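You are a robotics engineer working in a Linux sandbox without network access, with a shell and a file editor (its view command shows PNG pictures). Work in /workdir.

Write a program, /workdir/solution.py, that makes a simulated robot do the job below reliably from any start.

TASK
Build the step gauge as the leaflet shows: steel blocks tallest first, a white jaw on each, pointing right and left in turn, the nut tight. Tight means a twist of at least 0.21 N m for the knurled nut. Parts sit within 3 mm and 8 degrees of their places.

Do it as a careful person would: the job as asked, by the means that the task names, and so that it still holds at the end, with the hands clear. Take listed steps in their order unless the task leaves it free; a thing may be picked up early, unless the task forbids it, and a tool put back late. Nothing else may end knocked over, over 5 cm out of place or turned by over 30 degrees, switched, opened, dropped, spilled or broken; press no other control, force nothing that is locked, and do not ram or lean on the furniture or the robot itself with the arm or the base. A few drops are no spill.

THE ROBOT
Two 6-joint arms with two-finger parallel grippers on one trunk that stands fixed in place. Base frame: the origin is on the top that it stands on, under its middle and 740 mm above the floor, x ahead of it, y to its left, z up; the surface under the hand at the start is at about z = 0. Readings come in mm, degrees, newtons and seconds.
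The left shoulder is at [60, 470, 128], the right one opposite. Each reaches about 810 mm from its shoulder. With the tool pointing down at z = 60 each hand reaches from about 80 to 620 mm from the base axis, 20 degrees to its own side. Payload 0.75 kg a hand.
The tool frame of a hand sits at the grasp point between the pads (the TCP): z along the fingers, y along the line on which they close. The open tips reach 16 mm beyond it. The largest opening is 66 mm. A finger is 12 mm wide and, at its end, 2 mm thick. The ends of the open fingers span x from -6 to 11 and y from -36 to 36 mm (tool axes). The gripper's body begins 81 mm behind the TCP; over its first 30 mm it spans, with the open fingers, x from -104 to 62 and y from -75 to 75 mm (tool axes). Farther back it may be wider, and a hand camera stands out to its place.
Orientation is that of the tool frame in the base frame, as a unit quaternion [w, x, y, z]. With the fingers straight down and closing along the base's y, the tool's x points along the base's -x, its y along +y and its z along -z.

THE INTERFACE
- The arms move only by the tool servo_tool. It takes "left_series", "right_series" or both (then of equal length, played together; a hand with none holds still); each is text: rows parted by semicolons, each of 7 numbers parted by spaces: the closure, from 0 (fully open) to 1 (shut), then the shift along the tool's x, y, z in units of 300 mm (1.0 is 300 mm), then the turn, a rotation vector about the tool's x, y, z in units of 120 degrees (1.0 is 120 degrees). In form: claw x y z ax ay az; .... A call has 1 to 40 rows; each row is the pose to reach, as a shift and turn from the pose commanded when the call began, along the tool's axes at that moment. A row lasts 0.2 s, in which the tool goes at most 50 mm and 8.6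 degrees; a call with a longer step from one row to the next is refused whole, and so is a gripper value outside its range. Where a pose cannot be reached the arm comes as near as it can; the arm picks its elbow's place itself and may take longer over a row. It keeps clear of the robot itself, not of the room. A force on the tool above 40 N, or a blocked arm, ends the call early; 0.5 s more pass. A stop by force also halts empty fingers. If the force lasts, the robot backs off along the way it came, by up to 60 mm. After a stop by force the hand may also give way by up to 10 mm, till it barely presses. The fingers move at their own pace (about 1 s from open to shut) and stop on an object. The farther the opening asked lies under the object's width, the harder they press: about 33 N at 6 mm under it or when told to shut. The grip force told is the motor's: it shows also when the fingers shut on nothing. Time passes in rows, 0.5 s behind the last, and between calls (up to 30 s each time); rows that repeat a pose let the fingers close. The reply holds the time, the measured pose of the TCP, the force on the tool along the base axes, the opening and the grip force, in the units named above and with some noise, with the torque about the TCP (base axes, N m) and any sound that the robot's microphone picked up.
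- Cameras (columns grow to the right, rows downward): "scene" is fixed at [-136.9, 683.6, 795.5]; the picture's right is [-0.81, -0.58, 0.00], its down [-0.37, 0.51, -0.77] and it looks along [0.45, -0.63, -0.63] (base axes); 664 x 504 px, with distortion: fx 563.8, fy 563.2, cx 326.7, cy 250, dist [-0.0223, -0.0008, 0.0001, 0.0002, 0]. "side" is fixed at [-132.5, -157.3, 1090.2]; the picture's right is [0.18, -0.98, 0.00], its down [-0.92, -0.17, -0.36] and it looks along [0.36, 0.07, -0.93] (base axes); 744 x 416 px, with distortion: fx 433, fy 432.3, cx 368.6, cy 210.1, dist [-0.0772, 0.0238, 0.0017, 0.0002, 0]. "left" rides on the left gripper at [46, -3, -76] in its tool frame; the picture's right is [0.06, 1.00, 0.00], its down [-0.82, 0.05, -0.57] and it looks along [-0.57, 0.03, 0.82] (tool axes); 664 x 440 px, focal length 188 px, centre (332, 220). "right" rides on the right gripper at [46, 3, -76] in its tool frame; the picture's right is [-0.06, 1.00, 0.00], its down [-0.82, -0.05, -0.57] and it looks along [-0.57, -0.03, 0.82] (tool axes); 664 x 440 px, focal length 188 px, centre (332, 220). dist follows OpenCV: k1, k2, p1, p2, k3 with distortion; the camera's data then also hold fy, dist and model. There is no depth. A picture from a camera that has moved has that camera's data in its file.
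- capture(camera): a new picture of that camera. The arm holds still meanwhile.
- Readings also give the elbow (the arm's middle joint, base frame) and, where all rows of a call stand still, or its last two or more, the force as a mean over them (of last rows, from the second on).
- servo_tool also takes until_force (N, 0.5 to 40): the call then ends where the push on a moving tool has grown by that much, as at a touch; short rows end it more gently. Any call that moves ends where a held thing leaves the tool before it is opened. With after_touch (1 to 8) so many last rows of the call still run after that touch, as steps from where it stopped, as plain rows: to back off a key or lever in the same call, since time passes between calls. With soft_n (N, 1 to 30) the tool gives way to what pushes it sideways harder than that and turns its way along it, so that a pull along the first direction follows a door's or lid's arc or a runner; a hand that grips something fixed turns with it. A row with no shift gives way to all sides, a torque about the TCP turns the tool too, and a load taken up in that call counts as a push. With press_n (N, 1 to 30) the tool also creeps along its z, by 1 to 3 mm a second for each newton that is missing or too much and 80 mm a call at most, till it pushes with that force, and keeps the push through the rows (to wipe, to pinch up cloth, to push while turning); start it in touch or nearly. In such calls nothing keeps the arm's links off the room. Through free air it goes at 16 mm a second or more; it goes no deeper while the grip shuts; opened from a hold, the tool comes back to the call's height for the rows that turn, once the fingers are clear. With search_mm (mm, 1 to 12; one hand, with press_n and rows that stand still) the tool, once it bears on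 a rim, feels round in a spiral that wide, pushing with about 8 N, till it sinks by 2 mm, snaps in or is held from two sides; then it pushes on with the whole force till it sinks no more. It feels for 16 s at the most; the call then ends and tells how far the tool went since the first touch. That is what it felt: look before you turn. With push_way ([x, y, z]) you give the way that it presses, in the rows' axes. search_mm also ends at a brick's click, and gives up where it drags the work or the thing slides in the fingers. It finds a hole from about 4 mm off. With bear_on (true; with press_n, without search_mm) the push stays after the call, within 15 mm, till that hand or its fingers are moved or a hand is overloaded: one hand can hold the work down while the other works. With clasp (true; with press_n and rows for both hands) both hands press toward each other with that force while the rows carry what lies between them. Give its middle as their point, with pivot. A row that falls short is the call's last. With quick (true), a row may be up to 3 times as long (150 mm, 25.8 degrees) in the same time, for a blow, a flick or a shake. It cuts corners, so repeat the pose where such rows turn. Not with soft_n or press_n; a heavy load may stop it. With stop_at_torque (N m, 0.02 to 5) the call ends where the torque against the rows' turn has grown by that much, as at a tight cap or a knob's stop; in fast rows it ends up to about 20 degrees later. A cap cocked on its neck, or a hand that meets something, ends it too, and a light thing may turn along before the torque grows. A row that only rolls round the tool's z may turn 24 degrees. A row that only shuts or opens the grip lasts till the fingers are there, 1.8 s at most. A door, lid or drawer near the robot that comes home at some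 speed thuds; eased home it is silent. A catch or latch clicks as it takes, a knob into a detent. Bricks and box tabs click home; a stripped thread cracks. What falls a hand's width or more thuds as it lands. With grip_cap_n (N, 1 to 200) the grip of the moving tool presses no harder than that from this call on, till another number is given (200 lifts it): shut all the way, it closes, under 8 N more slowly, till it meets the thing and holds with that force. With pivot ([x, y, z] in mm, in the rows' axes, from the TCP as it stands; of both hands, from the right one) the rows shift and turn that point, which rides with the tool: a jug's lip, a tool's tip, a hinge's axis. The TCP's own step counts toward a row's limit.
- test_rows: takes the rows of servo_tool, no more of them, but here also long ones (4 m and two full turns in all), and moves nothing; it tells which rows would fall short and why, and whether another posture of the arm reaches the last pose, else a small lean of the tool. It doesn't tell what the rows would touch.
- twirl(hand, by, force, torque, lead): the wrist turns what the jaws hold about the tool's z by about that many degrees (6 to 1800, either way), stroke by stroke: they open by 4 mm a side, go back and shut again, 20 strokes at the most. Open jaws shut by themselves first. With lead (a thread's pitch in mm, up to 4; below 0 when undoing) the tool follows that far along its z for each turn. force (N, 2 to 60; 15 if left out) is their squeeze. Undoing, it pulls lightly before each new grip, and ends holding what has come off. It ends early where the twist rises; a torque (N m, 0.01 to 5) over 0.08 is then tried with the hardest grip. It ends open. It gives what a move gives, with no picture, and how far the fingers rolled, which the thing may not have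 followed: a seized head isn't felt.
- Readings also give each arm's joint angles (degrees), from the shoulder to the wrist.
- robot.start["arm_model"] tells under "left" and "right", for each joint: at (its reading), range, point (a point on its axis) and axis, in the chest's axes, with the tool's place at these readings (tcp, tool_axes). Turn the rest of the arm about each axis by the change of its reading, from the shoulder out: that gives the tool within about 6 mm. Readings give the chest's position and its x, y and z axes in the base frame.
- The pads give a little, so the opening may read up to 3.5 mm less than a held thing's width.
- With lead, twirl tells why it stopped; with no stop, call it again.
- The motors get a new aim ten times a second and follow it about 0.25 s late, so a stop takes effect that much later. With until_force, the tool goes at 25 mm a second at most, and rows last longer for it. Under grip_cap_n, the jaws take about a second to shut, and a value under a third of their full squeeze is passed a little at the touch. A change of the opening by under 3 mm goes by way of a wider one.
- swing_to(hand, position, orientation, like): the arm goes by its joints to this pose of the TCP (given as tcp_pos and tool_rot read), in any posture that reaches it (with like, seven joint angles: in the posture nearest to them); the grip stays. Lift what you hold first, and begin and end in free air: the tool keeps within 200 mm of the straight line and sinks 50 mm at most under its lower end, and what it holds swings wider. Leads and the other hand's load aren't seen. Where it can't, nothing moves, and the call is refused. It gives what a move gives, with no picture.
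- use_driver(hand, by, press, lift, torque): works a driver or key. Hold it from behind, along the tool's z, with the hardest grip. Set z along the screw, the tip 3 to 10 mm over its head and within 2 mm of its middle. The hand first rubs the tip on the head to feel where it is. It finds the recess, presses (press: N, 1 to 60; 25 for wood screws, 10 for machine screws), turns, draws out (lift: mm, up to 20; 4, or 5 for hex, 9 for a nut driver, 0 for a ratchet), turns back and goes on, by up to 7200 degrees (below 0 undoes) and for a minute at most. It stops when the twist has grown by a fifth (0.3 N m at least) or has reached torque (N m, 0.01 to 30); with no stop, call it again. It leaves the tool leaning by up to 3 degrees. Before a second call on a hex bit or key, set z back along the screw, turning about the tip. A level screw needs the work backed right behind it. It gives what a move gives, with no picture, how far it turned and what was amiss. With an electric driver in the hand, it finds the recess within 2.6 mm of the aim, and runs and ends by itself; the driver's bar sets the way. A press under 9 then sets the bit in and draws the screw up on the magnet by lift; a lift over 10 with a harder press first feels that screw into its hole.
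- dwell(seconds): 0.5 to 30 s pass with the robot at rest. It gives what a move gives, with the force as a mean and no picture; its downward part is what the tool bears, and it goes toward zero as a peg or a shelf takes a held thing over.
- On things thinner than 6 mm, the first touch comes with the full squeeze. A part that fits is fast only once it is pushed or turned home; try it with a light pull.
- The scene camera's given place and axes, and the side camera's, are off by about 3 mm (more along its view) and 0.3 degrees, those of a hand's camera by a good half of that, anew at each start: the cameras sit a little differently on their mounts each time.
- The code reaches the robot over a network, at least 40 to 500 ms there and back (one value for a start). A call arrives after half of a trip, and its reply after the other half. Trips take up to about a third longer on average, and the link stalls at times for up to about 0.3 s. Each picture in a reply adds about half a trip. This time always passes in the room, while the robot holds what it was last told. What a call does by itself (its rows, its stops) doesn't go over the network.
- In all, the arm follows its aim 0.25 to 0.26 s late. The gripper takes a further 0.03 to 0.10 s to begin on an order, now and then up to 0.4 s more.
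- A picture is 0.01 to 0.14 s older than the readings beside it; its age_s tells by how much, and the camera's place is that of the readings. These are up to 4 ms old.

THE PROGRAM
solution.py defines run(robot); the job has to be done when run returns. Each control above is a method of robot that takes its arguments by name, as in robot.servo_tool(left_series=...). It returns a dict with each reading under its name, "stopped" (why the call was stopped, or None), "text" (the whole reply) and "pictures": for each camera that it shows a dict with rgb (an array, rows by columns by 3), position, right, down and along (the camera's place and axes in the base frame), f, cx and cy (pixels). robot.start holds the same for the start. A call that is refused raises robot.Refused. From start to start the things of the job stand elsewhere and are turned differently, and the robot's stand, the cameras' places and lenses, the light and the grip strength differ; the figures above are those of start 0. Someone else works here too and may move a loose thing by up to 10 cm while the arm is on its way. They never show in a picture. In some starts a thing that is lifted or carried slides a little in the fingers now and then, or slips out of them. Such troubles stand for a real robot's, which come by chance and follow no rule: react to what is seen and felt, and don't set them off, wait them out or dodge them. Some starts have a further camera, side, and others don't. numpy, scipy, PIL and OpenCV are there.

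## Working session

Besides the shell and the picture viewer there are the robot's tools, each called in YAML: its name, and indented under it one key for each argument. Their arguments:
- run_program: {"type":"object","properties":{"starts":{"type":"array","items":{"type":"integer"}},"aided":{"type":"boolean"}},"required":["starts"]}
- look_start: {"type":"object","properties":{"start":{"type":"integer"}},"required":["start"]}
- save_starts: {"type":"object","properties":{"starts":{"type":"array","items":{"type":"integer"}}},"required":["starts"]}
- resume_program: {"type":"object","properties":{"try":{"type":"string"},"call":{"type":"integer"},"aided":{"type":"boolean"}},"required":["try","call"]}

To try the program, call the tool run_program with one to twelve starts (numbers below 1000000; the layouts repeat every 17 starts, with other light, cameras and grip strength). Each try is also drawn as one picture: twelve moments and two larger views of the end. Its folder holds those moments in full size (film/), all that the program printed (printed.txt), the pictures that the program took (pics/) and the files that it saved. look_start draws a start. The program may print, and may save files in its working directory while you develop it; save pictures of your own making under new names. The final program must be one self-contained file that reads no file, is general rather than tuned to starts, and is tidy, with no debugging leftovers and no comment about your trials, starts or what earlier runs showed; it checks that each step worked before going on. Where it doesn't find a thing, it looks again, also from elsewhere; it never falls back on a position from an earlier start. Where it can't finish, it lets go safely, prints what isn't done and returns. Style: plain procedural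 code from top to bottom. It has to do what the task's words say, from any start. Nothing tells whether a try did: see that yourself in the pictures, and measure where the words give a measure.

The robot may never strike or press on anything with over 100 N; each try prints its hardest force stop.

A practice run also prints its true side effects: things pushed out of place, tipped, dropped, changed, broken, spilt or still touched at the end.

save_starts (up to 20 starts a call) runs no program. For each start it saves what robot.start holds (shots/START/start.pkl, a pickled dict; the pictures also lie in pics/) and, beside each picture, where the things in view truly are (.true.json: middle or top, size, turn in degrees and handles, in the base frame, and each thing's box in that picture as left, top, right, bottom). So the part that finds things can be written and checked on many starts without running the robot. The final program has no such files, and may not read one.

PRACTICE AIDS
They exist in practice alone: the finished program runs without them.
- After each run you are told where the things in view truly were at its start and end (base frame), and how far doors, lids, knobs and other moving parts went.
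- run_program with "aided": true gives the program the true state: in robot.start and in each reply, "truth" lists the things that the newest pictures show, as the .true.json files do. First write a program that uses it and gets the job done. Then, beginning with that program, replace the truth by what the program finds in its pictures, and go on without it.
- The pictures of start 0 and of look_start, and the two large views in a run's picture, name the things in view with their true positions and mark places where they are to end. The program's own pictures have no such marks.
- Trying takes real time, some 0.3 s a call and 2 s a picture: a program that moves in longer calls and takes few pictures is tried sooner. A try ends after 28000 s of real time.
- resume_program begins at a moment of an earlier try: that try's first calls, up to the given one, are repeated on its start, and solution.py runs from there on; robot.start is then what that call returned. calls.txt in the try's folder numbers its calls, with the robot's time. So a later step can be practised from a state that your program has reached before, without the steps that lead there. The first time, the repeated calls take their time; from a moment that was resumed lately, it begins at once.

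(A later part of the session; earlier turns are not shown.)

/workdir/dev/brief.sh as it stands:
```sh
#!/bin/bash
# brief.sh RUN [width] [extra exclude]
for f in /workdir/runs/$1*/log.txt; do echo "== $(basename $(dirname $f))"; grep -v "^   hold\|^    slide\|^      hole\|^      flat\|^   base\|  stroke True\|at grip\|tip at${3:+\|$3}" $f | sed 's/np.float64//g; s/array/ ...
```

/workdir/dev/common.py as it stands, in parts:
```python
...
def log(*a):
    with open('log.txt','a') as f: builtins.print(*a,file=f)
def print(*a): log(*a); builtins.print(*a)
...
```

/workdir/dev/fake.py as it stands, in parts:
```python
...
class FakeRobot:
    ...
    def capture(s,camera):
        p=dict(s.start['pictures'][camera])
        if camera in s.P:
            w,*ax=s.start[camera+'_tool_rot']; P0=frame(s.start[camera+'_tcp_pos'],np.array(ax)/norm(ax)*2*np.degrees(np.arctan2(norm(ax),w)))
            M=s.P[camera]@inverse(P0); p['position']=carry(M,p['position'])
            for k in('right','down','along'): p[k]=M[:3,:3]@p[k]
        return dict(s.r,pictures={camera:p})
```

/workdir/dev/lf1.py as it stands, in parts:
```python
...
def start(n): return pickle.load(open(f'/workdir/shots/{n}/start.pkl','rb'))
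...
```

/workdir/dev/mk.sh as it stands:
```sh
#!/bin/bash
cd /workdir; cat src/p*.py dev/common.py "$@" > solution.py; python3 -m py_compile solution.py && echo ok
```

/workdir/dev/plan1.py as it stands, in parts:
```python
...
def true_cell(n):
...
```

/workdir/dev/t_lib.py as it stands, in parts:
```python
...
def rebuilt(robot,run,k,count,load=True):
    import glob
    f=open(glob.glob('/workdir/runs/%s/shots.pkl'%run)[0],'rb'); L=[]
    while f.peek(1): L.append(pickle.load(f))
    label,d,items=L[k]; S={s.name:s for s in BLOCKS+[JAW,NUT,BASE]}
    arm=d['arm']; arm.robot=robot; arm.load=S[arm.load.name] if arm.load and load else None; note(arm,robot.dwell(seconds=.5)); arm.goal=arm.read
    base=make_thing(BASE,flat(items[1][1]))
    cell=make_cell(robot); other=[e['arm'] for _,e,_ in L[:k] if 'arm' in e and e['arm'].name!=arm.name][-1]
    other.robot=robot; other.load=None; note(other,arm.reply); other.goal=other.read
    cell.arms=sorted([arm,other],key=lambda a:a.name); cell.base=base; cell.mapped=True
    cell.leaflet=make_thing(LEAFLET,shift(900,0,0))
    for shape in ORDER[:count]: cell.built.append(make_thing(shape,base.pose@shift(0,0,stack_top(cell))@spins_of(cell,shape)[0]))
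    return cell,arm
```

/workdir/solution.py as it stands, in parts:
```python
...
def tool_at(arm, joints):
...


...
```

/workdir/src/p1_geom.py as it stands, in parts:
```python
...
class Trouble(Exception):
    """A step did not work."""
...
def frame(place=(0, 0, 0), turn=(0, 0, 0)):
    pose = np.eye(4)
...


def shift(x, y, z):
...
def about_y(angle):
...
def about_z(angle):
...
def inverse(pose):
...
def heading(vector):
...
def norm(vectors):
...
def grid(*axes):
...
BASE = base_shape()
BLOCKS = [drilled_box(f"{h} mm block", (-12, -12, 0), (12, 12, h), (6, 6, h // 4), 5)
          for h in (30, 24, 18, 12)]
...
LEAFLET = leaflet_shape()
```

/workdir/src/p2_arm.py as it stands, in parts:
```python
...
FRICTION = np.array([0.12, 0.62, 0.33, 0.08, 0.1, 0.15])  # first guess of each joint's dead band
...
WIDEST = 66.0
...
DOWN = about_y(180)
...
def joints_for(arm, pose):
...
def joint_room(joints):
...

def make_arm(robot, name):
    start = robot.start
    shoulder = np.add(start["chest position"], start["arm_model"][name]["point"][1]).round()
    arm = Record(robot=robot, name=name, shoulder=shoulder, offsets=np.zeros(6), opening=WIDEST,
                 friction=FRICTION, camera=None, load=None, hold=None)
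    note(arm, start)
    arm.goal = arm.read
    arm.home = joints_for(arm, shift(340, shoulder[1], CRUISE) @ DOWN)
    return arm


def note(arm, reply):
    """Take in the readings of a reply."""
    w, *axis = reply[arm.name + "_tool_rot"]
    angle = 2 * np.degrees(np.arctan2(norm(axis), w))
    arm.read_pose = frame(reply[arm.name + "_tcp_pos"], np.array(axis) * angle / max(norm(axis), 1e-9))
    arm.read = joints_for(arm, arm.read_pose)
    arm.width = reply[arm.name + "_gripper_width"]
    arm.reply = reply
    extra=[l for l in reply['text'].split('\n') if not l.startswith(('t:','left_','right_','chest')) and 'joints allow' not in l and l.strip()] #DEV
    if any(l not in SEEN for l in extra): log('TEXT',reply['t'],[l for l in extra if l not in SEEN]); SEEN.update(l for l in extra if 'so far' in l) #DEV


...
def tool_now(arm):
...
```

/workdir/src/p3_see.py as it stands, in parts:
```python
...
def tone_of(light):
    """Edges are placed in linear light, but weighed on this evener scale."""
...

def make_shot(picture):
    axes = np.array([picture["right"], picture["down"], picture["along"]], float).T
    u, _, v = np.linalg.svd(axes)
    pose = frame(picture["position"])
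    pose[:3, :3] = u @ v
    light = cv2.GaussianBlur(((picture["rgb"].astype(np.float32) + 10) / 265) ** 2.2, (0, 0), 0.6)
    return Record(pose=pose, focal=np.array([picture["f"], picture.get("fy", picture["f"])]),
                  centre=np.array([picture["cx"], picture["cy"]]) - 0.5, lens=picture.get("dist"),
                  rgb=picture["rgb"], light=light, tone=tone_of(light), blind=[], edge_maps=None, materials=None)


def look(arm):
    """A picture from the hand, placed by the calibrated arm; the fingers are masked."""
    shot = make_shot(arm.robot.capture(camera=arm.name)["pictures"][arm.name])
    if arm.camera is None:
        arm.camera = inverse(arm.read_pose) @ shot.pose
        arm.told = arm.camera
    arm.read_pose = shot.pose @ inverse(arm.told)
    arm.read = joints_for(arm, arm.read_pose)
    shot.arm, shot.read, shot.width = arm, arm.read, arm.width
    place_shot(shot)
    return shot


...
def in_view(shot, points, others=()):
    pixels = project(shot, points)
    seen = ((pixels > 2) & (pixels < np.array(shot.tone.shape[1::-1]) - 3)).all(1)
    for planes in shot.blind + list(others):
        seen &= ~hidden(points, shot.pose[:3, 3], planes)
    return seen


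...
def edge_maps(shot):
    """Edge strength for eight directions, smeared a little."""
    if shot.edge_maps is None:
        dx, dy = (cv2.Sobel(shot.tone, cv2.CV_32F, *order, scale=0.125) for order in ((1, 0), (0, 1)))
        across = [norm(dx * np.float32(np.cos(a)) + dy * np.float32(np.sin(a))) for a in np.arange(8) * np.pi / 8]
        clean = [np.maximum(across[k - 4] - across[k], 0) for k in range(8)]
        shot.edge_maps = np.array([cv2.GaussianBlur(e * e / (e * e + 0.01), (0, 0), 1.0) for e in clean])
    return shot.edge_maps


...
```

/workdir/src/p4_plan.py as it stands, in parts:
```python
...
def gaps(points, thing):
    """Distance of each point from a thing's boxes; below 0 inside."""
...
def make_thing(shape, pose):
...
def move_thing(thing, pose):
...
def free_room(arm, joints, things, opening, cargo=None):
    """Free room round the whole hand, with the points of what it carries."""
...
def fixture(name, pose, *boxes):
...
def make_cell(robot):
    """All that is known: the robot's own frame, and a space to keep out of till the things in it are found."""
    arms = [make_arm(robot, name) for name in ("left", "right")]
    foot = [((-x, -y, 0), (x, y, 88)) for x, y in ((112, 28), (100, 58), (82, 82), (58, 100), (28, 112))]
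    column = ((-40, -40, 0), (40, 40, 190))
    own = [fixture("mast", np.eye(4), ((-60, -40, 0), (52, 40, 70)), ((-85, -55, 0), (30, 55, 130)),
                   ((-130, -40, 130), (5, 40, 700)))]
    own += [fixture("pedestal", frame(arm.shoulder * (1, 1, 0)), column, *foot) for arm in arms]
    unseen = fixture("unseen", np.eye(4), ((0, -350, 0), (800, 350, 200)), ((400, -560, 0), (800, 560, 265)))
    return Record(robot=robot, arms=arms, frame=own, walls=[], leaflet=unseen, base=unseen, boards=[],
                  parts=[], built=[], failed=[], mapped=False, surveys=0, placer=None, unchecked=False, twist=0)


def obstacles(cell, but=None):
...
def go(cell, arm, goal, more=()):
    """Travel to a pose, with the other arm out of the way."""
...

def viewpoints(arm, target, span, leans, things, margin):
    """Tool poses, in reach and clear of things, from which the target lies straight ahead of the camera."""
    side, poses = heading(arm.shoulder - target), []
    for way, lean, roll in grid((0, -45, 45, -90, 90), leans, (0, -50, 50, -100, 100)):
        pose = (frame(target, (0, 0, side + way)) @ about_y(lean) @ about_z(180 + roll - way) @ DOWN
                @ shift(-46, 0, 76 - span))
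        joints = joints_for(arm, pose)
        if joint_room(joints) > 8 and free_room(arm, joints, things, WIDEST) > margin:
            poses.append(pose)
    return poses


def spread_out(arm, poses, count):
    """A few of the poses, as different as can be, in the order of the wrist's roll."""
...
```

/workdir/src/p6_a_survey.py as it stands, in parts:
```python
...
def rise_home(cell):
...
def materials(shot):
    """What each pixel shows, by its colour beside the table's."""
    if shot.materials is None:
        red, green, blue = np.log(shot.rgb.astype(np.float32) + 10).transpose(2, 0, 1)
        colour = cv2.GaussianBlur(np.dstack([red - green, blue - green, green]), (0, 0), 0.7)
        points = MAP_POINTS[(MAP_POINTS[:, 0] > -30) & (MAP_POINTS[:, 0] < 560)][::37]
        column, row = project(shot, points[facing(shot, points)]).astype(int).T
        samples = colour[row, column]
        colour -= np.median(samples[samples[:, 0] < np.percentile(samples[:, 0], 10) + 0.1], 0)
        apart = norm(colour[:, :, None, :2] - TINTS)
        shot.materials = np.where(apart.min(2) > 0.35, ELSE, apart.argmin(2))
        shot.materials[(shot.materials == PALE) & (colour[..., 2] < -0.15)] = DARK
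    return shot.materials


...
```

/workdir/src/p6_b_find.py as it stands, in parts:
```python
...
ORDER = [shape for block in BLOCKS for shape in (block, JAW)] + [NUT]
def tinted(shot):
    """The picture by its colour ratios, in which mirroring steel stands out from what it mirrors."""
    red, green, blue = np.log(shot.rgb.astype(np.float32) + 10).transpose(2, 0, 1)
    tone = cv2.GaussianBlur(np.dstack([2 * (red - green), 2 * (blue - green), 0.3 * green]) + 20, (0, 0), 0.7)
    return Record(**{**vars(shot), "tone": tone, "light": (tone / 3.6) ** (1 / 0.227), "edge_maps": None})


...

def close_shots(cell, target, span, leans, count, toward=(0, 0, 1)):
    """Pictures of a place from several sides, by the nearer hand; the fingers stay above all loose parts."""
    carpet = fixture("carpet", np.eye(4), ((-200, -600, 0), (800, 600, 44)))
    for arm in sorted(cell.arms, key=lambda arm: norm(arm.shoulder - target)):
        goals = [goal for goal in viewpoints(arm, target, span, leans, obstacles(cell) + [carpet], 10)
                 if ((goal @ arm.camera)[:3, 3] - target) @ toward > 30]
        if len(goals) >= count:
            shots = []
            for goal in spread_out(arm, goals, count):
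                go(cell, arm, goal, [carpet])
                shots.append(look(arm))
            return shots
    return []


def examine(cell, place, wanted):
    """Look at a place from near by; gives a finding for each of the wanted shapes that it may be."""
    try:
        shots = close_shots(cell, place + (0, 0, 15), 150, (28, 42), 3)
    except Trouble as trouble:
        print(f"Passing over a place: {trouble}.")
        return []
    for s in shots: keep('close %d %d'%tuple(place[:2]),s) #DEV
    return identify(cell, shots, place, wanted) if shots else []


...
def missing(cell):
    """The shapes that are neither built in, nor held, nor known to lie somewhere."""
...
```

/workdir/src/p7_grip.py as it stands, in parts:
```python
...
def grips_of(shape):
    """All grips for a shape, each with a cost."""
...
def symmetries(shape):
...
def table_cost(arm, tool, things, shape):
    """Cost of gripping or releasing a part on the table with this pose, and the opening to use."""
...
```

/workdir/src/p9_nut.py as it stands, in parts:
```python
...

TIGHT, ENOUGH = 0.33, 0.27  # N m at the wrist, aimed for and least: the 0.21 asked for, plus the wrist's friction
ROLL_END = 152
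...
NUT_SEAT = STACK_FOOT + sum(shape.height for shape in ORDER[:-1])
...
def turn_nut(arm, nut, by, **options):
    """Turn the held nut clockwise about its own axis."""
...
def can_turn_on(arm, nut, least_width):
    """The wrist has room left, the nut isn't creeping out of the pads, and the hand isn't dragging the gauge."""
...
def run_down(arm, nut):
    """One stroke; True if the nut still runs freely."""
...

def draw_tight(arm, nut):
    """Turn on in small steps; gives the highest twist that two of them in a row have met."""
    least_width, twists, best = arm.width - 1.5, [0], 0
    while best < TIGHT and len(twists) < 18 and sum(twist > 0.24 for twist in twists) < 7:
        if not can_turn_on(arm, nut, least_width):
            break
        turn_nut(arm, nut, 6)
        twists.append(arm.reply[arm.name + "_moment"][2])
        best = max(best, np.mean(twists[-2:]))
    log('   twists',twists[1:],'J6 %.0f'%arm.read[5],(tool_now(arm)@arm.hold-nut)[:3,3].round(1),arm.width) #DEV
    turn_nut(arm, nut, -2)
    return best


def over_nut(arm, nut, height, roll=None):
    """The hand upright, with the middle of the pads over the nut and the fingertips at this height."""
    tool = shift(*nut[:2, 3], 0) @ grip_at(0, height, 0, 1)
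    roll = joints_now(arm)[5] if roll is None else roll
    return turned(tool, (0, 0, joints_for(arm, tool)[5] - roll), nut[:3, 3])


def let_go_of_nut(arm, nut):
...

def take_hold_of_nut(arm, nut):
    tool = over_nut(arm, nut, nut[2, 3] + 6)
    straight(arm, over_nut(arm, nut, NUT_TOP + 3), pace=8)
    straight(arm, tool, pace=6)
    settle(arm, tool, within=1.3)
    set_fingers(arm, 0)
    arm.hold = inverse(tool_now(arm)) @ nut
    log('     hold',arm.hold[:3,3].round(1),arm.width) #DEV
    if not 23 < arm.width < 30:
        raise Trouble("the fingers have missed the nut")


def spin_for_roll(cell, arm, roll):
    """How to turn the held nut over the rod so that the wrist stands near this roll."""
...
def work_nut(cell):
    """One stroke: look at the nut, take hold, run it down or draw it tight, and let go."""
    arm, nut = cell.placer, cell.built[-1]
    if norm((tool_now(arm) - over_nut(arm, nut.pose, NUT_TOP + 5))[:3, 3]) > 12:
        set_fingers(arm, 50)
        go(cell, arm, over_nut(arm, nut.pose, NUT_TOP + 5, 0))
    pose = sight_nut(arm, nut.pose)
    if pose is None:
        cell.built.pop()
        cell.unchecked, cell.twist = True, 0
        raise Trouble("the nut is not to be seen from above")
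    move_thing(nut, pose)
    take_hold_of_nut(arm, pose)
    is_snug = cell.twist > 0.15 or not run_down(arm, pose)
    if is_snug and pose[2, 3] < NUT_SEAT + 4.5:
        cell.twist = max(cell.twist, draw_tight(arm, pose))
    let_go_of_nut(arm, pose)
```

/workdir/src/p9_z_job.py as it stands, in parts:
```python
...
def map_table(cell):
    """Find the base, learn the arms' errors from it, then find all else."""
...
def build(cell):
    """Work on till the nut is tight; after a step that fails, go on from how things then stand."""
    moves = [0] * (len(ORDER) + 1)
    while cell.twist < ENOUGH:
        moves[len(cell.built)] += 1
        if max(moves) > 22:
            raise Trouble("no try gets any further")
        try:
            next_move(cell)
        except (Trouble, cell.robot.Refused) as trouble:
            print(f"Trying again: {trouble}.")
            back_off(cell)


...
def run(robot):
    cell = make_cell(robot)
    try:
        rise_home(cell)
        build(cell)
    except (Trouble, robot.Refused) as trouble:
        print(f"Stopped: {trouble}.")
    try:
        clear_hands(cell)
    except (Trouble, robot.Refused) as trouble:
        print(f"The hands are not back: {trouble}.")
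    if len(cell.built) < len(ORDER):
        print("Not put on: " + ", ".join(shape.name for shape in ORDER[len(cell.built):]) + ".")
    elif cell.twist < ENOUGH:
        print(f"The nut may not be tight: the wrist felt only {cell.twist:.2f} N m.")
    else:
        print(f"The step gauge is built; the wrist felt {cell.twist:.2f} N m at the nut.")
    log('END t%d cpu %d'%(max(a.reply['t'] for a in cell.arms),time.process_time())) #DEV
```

```bash
cd /workdir; cat > /tmp/cov.py <<'E'
exec(open('/workdir/dev/plan1.py').read().split("if __name__")[0])
cell=true_cell(2); cell.boards=[]; cell.parts=[]; cell.base=make_thing(BASE,shift(900,0,0)); cell.leaflet=make_thing(LEAFLET,shift(900,0,0))
carpet = fixture("carpet", np.eye(4), ((-200, -600, 0), (800, 600, 44)))
def vp(arm,target,span,leans,things,margin,ways,rolls,room):
    side, poses = heading(arm.shoulder - target), []
    for way, lean, roll in grid(ways, leans, rolls):
        pose = (frame(target, (0, 0, side + way)) @ about_y(lean) @ about_z(180 + roll - way) @ DOWN @ shift(-46, 0, 76 - span))
        joints = joints_for(arm, pose)
        if joint_room(joints) > room and free_room(arm, joints, things, WIDEST) > margin: poses.append(pose)
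    return poses
things=obstacles(cell)+[carpet]
P=make_thing(BLOCKS[1],np.eye(4))
print('x\\y',list(range(0,481,60)))
for x in range(-20,581,60):
    row=[]
    for y in range(0,481,60):
        t=np.array([x,y,15.]); 
        if min(gaps(t[None],f)[0] for f in cell.frame)<12: row.append('     #     '); continue
        a=cell.arms[0]
        n1=len(vp(a,t,150,(28,42),things,10,(0,-45,45,-90,90),(0,-50,50,-100,100),8))
        n2=len(vp(a,t,150,(28,42),things,10,(-135,135,180),(0,-50,50,-100,100,150,-150),8))
        n3=len(vp(a,t,190,(12,25),things,10,(0,-45,45,-90,90,-135,135,180),(0,-50,50,-100,100),8))
        g=0
        for ang in (0,30,60):
            move_thing(P,frame((x,y,0),(0,0,ang))); cell.arms=[a]+cell.arms[1:]
            g+=any(table_cost(a,P.pose@s@gr,obstacles(cell),P.shape)[0]<np.inf for gr,c in grips_of(P.shape) for s in symmetries(P.shape)[:4])
        row.append('%2d,%2d,%2d g%d'%(n1,n2,n3,g))
    print('%4d'%x,' | '.join(row))
E
OMP_NUM_THREADS=1 python3 /tmp/cov.py
```

```text
x\y [0, 60, 120, 180, 240, 300, 360, 420, 480]
 -20      #      |      #      | 14, 0,23 g3 | 12, 3,35 g3 |  6, 8,31 g3 |  1,10,23 g3 |  0, 3, 8 g3 |      #      |      #     
  40      #      |      #      | 16, 1,36 g3 | 12, 5,38 g3 |  6, 8,36 g3 |  2,10,15 g3 |      #      |      #      |      #     
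 100 11, 4,34 g3 | 12, 3,48 g3 | 17, 5,50 g3 | 12, 8,44 g3 |  6, 9,37 g3 |  3,10,17 g3 |      #      |      #      |      #     
 160 16, 5,50 g3 | 17, 5,65 g3 | 19, 7,65 g3 | 12,10,60 g3 |  9,10,43 g3 |  5,10,29 g3 |  3, 5,23 g3 |      #      |      #     
 220 21, 4,54 g3 | 21, 6,67 g3 | 21, 8,76 g3 | 16,10,67 g3 | 12,10,54 g3 |  9,10,46 g3 |  7,10,39 g3 |  2, 9,30 g3 |  2, 4,21 g3
 280 21, 0,44 g3 | 21, 6,66 g3 | 21, 6,77 g3 | 21, 8,74 g3 | 15,10,67 g3 | 13,10,57 g3 | 10,10,54 g3 |  4, 9,47 g3 |  4, 4,29 g3
 340 17, 0,38 g3 | 21, 4,56 g3 | 21, 6,69 g3 | 21, 8,77 g3 | 21, 8,76 g3 | 19,10,74 g3 | 16,10,66 g3 | 11, 9,54 g3 |  9, 4,34 g3
 400 14, 0,23 g3 | 19, 0,38 g3 | 21, 4,56 g3 | 21, 6,69 g3 | 21, 6,77 g3 | 21, 8,79 g3 | 19, 8,72 g3 | 13, 9,59 g3 | 10, 4,36 g3
 460 14, 0,15 g3 | 16, 0,26 g3 | 19, 0,38 g3 | 21, 4,54 g3 | 21, 6,62 g3 | 21, 6,66 g3 | 19, 6,63 g3 | 14, 6,50 g3 | 10, 3,33 g3
 520 10, 0, 6 g3 | 14, 0,14 g3 | 14, 0,22 g3 | 17, 0,34 g3 | 20, 0,43 g3 | 20, 3,49 g3 | 18, 4,47 g3 | 14, 4,38 g3 | 10, 2,24 g3
 580  3, 0, 2 g2 |  8, 0, 5 g3 | 12, 0,10 g3 | 12, 0,17 g3 | 13, 0,20 g3 | 13, 0,25 g3 | 12, 0,23 g3 | 11, 0,18 g3 |  5, 0, 9 g3
```

```bash
cd /workdir; for n in 77 78 79 82 83; do echo == $n; sed -n '/PLAN.*nut/,$p' runs/042_start$n/log.txt | grep "twists\|stop J6\|pull" | cut -c1-150; grep "^     J6" runs/042_start$n/log.txt | sed 's/.*\] \([0-9.]*\) \([-0-9.]*\) \[.*/\2/' | tr '\n' ' '; echo; done; dev/brief.sh 042_start77 140 "sight\|depth\|aim\|J6\|     hold\|   nut" | sed -n '/PLAN/,$p' | tail -42
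```

```text
== 77
   pull 1.6 [2.3, -3.3, -10.0]
     stop J6 -84 -0.11 stopped in row 14 (left hand): the torque grew by the amount asked; the commanded pose is now the measured one
   twists [0.07, 0.12, 0.08, 0.16, 0.22, 0.16, 0.28, 0.24, 0.31] J6 -34 [ 1.5 -2.7 -0.4] 26.6
0.04 0.0 0.03 0.01 0.1 0.05 -0.05 -0.03 0.02 0.04 -0.01 -0.02 0.05 0.1 0.02 0.07 0.02 0.0 0.02 0.0 0.09 -0.05 0.05 0.06 0.06 0.02 0.04 0.03 
== 78
   pull 0.1 [-1.3, -6.9, -4.7]
     stop J6 -62 -0.16 stopped in row 4 (right hand): the torque grew by the amount asked; the commanded pose is now the measured one
   twists [0.09, 0.12, 0.13, 0.11, 0.08, 0.1, 0.23, 0.18, 0.19, 0.24, 0.33, 0.26, 0.35, 0.36] J6 17 [-0.8 -0.9 -0.6] 26.6
0.03 0.03 0.05 0.05 0.03 0.08 0.04 0.06 0.01 -0.01 0.01 0.01 0.05 0.0 0.07 0.05 0.04 0.04 -0.01 0.03 0.03 0.05 0.1 0.07 -0.02 0.0 -0.01 0.02 0.04 
== 79
   pull 0.1 [-2.5, -11.3, -16.0]
     stop J6 138 -0.16 stopped in row 13 (right hand): the torque grew by the amount asked; the commanded pose is now the measured one
   twists [0.11, 0.1] J6 148 [-0.6 -0.3 -1. ] 26.3
     stop J6 -140 -0.12 stopped in row 3 (right hand): the torque grew by the amount asked; the commanded pose is now the measured one
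   twists [0.17, 0.12, 0.15, 0.2, 0.23, 0.22, 0.19, 0.2, 0.28, 0.32, 0.25, 0.29, 0.28, 0.37, 0.37] J6 -53 [ 0.2  0.1 -0.5] 26.6
0.01 0.03 0.04 0.05 -0.01 0.02 0.04 0.03 0.04 0.0 0.0 -0.02 0.04 0.03 0.02 0.02 0.05 0.02 0.01 0.04 0.06 0.06 0.0 0.02 0.01 -0.03 0.05 0.0 
== 82
   pull 1.9 [-1.3, 5.4, -8.6]
     stop J6 -31 -0.14 stopped in row 10 (left hand): the torque grew by the amount asked; the commanded pose is now the measured one
   twists [0.2, 0.18, 0.17, 0.16, 0.17, 0.23, 0.24, 0.3, 0.2, 0.13, 0.04, -0.05, 0.22, 0.31, 0.21, 0.07] J6 62 [-1.9 -3.4 -0.6] 26.5
0.03 0.02 0.03 0.05 0.03 0.03 0.0 0.03 0.09 0.05 0.02 -0.02 0.04 0.0 0.04 0.07 0.03 0.03 0.04 0.05 0.03 0.06 0.08 0.03 -0.03 0.03 0.05 0.09 0.02 
== 83
   pull 1.3 [-3.3, -2.8, -13.3]
     stop J6 53 -0.13 stopped in row 12 (right hand): the torque grew by the amount asked; the commanded pose is now the measured one
   twists [0.17, 0.2, 0.24, 0.16, 0.25, 0.34, 0.33] J6 91 [ 2.1 -0.5 -0.4] 26.1
0.02 0.05 0.04 0.02 0.0 0.0 -0.01 -0.01 0.06 0.0 -0.01 0.0 0.06 0.06 0.02 0.02 0.07 -0.01 -0.03 0.03 0.05 0.04 -0.07 0.01 0.05 0.05 0.0 0.04 0.02 0.03 
 down 2.1 drop 0 [-0.8 -0.5 98.1] 96
 signs [23. 23.]
PLAN t1535 jaw [97. -70. 15.] right lean 42 flip 0 cost 25 open 36 drop 0
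 down 0.7 drop 0 [0.3 -0.1 114.7] 114
 signs [41. 39.]
PLAN t1635 12 mm block [243. 299. 21.] left lean 18 flip 1 cost 9 open 42 drop 0
 unjam [-0. -0.4 136.8] [2.9, -5.7, -1.3] [-0.31 0.39]
 down 1.1 drop 0 [-1. -0.2 125.1] 124
 signs [23. 24.]
PLAN t1738 jaw [271. -218. 4.] right lean 32 flip 0 cost 39 open 42 relay [412. -30.]
PLAN t1790 jaw [390. -30. 5.] left lean 32 flip 0 cost 15 open 42 drop 0
Trying again: the jaw is not where it was.
 patch 0.88 [360. -114.] [('jaw', 109, (0.79))] (([360., -116., 4.]), -144, 1)
PLAN t1982 jaw [360. -116. 4.] right lean 32 flip 1 cost 32 open 42 relay [412. -30.]
PLAN t2031 jaw [390. -30. 5.] left lean 32 flip 1 cost 15 open 42 drop 0
 unjam [-0.9 0.4 135.3] [6.2, -6.1, 6.0] [-0.19 0.19]
 down 0.1 drop 0 [-0.2 -0.4 136.1] 136
 signs [47. 30.]
PLAN t2139 nut [191. -175. 8.] right lean 0 flip 1 cost 17 open 44 relay [390. 0.]
PLAN t2195 nut [390. 0. 9.] left lean 0 flip 1 cost 10 open 44 drop 0
TEXT 2236.2 ['stopped in row 1 (left hand): the held thing left the tool; the commanded pose is now the measured one']
STOP left 2236.2 stopped in row 1 (left hand): the held thing left the tool; the commanded pose is now the measured one [387.9, -0.8, 50.3] 
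Trying again: the left arm was stopped on its way.
Trying again: the nut has left the fingers.
 signs [0. 0.]
 signs 2 [-6. -8.]
Trying again: the nut is not on the rod.
 patch 1.02 [432. -9.] [('nut', 76, (0.74))] (([431., -9., 14.]), 165, 89)
PLAN t2396 nut [431. -9. 14.] right lean 90 flip 0 cost 242 open 38 relay [390. -21.]
TEXT 2428.5 ['stopped in row 5 (right hand): the held thing left the tool; the commanded pose is now the measured one']
STOP right 2428.5 stopped in row 5 (right hand): the held thing left the tool; the commanded pose is now the measured one [431.6, -31.8, 78.
Trying again: the right arm was stopped on its way.
Trying again: the nut has left the fingers.
 patch 0.87 [372. 78.] [('nut', 86, (0.79))] (([376., 73., 15.]), -95, 89)
PLAN t2579 nut [376. 73. 15.] right lean 135 flip 0 cost 264 open 44 relay [420. -39.]
PLAN t2630 nut [420. -30. 13.] left lean 50 flip 1 cost 105 open 44 relay [180. 60.]
PLAN t2696 nut [180. 60. 9.] left lean 0 flip 1 cost 19 open 44 drop 0
 pull 1.6 [2.3, -3.3, -10.0]
 signs [31. 33.]
TEXT 3095.2 ['stopped in row 14 (left hand): the torque grew by the amount asked; the commanded pose is now the measured one']
The step gauge is built; the wrist felt 0.28 N m at the nut.
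END t3123 cpu 295
```

```bash
cd /workdir; cat > dev/ed.py <<'E'
def sub(p,old,new):
    s=open(p).read(); assert s.count(old)==1,(p,old,s.count(old)); open(p,'w').write(s.replace(old,new))
def cut(p,a,b,new):
    s=open(p).read(); i=s.index(a); j=s.index(b,i) if b else len(s); open(p,'w').write(s[:i]+new+s[j:])
E
python3 - <<'E'
exec(open('dev/ed.py').read())
# camera mount from the start's readings
sub('src/p3_see.py','''def make_shot(picture):
    axes = np.array([picture["right"], picture["down"], picture["along"]], float).T
    u, _, v = np.linalg.svd(axes)
    pose = frame(picture["position"])
    pose[:3, :3] = u @ v
    light''','''def make_shot(picture):
    light''')
sub('src/p3_see.py','''    return Record(pose=pose, focal=''','''    return Record(pose=camera_pose(picture), focal=''')
sub('src/p3_see.py','''light=light, tone=tone_of(light), blind''','''light=light, blind''')
sub('src/p3_see.py','''    if arm.camera is None:
        arm.camera = inverse(arm.read_pose) @ shot.pose
        arm.told = arm.camera
    arm.read_pose = shot.pose @ inverse(arm.told)
    arm.read = joints_for(arm, arm.read_pose)
''','''    arm.read = joints_for(arm, shot.pose @ inverse(arm.told))
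''')
sub('src/p3_see.py','shot.tone.shape[1::-1]','shot.rgb.shape[1::-1]')
sub('src/p3_see.py','cv2.Sobel(shot.tone,','cv2.Sobel(tone_of(shot.light),')
sub('src/p3_see.py','for e in clean])','for e in clean], np.float16)')
sub('src/p6_b_find.py','"tone": tone, "light"','"light"')
sub('src/p6_a_survey.py','ELSE, apart.argmin(2))','ELSE, apart.argmin(2)).astype(np.int8)')
sub('src/p2_arm.py','''def make_arm(robot, name):''','''def camera_pose(picture):
    u, _, v = np.linalg.svd(np.array([picture["right"], picture["down"], picture["along"]], float).T)
    pose = frame(picture["position"])
    pose[:3, :3] = u @ v
    return pose


def pose_read(reply, name):
    w, *axis = reply[name + "_tool_rot"]
    angle = 2 * np.degrees(np.arctan2(norm(axis), w))
    return frame(reply[name + "_tcp_pos"], np.array(axis) * angle / max(norm(axis), 1e-9))


def make_arm(robot, name):
    """The camera's place on the hand is kept twice: as told, and as found."""''')
sub('src/p2_arm.py','''    arm = Record(robot=robot, name=name, shoulder=shoulder, offsets=np.zeros(6), opening=WIDEST,
                 friction=FRICTION, camera=None, load=None, hold=None)
''','''    camera = inverse(pose_read(start, name)) @ camera_pose(start["pictures"][name])
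    arm = Record(robot=robot, name=name, shoulder=shoulder, offsets=np.zeros(6), opening=WIDEST,
                 friction=FRICTION, told=camera, camera=camera, load=None, hold=None)
''')
cut('src/p2_arm.py','''    w, *axis = reply[arm.name + "_tool_rot"]''','''    arm.width = reply''','''    arm.read = joints_for(arm, pose_read(reply, arm.name))
''')
# wider choice of viewpoints
sub('src/p4_plan.py','def viewpoints(arm, target, span, leans, things, margin):','def viewpoints(arm, target, span, leans, things, margin, ways=(0, -45, 45, -90, 90)):')
sub('src/p4_plan.py','grid((0, -45, 45, -90, 90), leans,','grid(ways, leans,')
cut('src/p6_b_find.py','def close_shots','def examine','''def close_shots(cell, target, span, leans, count, toward=(0, 0, 1)):
    """Pictures of a place from several sides, by the nearer hand; the fingers stay above all loose parts."""
    carpet = fixture("carpet", np.eye(4), ((-200, -600, 0), (800, 600, 44)))
    things, span = obstacles(cell) + [carpet], span + 10 * ((cell.surveys - 1) % 3)
    for cramped, arm in itertools.product((False, True), sorted(cell.arms, key=lambda arm: norm(arm.shoulder - target))):
        goals = viewpoints(arm, target, span, leans, things, 10)
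        if cramped:
            goals += viewpoints(arm, target, span + 25, (14, 26, 38), things, 10, range(0, 360, 45))
        goals = [goal for goal in goals if ((goal @ arm.camera)[:3, 3] - target) @ toward > 30]
        if len(goals) >= count + 3 * (not cramped):
            shots = []
            for goal in spread_out(arm, goals, count):
                go(cell, arm, goal, [carpet])
                shots.append(look(arm))
            return shots
    return []


''')
# nut
sub('src/p9_nut.py','TIGHT, ENOUGH = 0.33, 0.27 ','TIGHT, ENOUGH = 0.33, 0.26 ')
cut('src/p9_nut.py','def draw_tight','def over_nut','''def draw_tight(arm, nut):
    """Turn on in small steps till the nut is tight or the pads slip round it; gives the highest twist met."""
    least_width, twists = arm.width - 1.5, [0]
    while max(twists) < TIGHT and len(twists) < 18 and sum(twist > 0.24 for twist in twists) < 7:
        if not can_turn_on(arm, nut, least_width):
            break
        turn_nut(arm, nut, 6)
        replies = [arm.reply] + [arm.robot.dwell(seconds=0.5) for _ in range(3)]
        log('      m',[r[arm.name+'_moment'][2] for r in replies],'J6 %.1f'%arm.read[5],arm.width) #DEV
        twists.append(np.mean([reply[arm.name + "_moment"][2] for reply in replies]))
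    log('   twists',np.array(twists[1:]),'J6 %.0f'%arm.read[5],(tool_now(arm)@arm.hold-nut)[:3,3].round(1),arm.width) #DEV
    turn_nut(arm, nut, -2)
    return max(twists)


''')
sub('src/p9_nut.py','''def take_hold_of_nut(arm, nut):
''','''def take_hold_of_nut(arm, nut):
    """Gives the nut's pose, centred between the pads."""
''')
sub('src/p9_nut.py','''        raise Trouble("the fingers have missed the nut")
''','''        raise Trouble("the fingers have missed the nut")
    arm.hold[1, 3] = 0
    return tool_now(arm) @ arm.hold
''')
cut('src/p9_nut.py','''        cell.unchecked, cell.twist = True, 0''',None,'''        cell.unchecked, cell.twists = True, []
        raise Trouble("the nut is not to be seen from above")
    move_thing(nut, pose)
    pose = take_hold_of_nut(arm, pose)
    if (cell.twists or not run_down(arm, pose)) and pose[2, 3] < NUT_SEAT + 4.5:
        twist = draw_tight(arm, pose)
        if twist > 0.17:
            cell.twists.append(twist)
    let_go_of_nut(arm, pose)
''')
sub('src/p4_plan.py','twist=0)','twists=[])')
sub('src/p9_z_job.py','''    """Work on till the nut is tight; after a step that fails, go on from how things then stand."""
    moves = [0] * (len(ORDER) + 1)
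    while cell.twist < ENOUGH:
        moves[len(cell.built)] += 1
        if max(moves) > 22:
''','''    """Work on till the nut is tight or the pads can give no more; after a setback, go on from how things stand."""
    moves_left = [20] * len(ORDER) + [36]
    while max(cell.twists, default=0) < TIGHT and len(cell.twists) < 3:
        moves_left[len(cell.built)] -= 1
        if min(moves_left) < 0:
''')
sub('src/p9_z_job.py','''    if len(cell.built) < len(ORDER):
        print("Not''','''    twist = max(cell.twists, default=0)
    if len(cell.built) < len(ORDER):
        print("Not''')
s=open('src/p9_z_job.py').read().replace('cell.twist <','twist <').replace('{cell.twist:','{twist:').replace("time.process_time())) #DEV","time.process_time()),'MB',__import__('resource').getrusage(0).ru_maxrss//1024) #DEV"); open('src/p9_z_job.py','w').write(s)
sub('dev/t_lib.py','''    cell=make_cell(robot);''','''    robot.start['pictures']={n:robot.capture(camera=n)['pictures'][n] for n in('left','right','scene')}
    cell=make_cell(robot);''')
E
grep -n "read_pose\|\.tone\b" src/*.py; cat dev/fake.py; cat > dev/t_map.py <<'E'
def run(robot):
    import resource
    cell=make_cell(robot); rise_home(cell); map_table(cell)
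    builtins.print('missing',[s.name for s in missing(cell)],'MB',resource.getrusage(0).ru_maxrss//1024)
E
```

```text
# kinematic stand-in for the robot, to try code offline
class FakeRobot:
    def __init__(s,n):
        s.start=pickle.load(open(f'/workdir/shots/{n}/start.pkl','rb')); s.r={k:v for k,v in s.start.items()}; s.r['stopped']=None; s.calls=0; s.P={}
        for a in('left','right'):
            w,*ax=s.r[a+'_tool_rot']; s.P[a]=frame(s.r[a+'_tcp_pos'],np.array(ax)/norm(ax)*2*np.degrees(np.arctan2(norm(ax),w)))
    def servo_tool(s,**k):
        from scipy.spatial.transform import Rotation
        s.calls+=1
        for a in('left','right'):
            if a+'_series' in k:
                rows=np.array([r.split() for r in k[a+'_series'].split(';')],float); r=rows[-1]; s.r['t']+=.2*len(rows)+.5
                P=s.P[a]=s.P[a]@frame(r[1:4]*300,r[4:]*120); q=Rotation.from_matrix(P[:3,:3]).as_quat()
                s.r[a+'_tcp_pos']=list(P[:3,3]); s.r[a+'_tool_rot']=[q[3],*q[:3]]; s.r[a+'_gripper_width']=66*(1-r[0])
        return dict(s.r)
    def capture(s,camera):
        p=dict(s.start['pictures'][camera])
        if camera in s.P:
            w,*ax=s.start[camera+'_tool_rot']; P0=frame(s.start[camera+'_tcp_pos'],np.array(ax)/norm(ax)*2*np.degrees(np.arctan2(norm(ax),w)))
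            M=s.P[camera]@inverse(P0); p['position']=carry(M,p['position'])
            for k in('right','down','along'): p[k]=M[:3,:3]@p[k]
        return dict(s.r,pictures={camera:p})
```

```bash
cd /workdir; python3 - <<'E'
exec(open('dev/ed.py').read())
sub('src/p3_see.py','''    arm.read = joints_for(arm, shot.pose @ inverse(arm.told))
''','''    creep=(shot.pose@inverse(arm.told)-tool_at(arm,arm.read))[:3,3] #DEV
    if norm(creep)>.7: log('  creep',arm.name,arm.reply['t'],creep.round(1),(joints_for(arm, shot.pose @ inverse(arm.told))-arm.read).round(2)) #DEV
    arm.read = joints_for(arm, shot.pose @ inverse(arm.told))
''')
E
cat > /tmp/cs.py <<'E'
exec(open('/workdir/dev/plan1.py').read().split("if __name__")[0])
for n,pl in ((8,(204,417,15)),(16,(75,312,15)),(12,(102,-318,15)),(12,(111,-336,15))):
    cell=true_cell(n); cell.parts=[]; cell.surveys=1
    rise_home(cell)
    S=close_shots(cell,np.array(pl,float),150,(28,42),3)
    print(n,[(s.arm.name,(s.pose[:3,3]-pl).round()) for s in S])
E
ls shots | tr '\n' ' '; OMP_NUM_THREADS=1 python3 - <<'E'
s=open('/tmp/cs.py').read()
exec(s.split('\n')[0]); 
_n=note
def note(arm,reply): reply=dict(reply,text=''); _n(arm,reply)
SEEN=set()
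exec(s.split('\n',1)[1])
E
dev/mk.sh; cp solution.py dev/full_043.py
```

```text
0 1 10 11 12 13 14 15 16 2 3 4 5 6 7 8 9 8 [('left', array([-35., -98., 111.])), ('left', array([103., -39., 138.])), ('left', array([ 21.,  67., 133.]))]
16 [('left', array([-102.,  -12.,  110.])), ('left', array([  4., -76., 159.])), ('left', array([ 99.,  13., 113.]))]
12 [('right', array([ 94., -28., 113.])), ('right', array([ 17.,  74., 158.])), ('right', array([-98.,  29., 109.]))]
12 [('right', array([100., -41., 136.])), ('right', array([ 27.,  68., 158.])), ('right', array([-95.,  38., 109.]))]
ok
```

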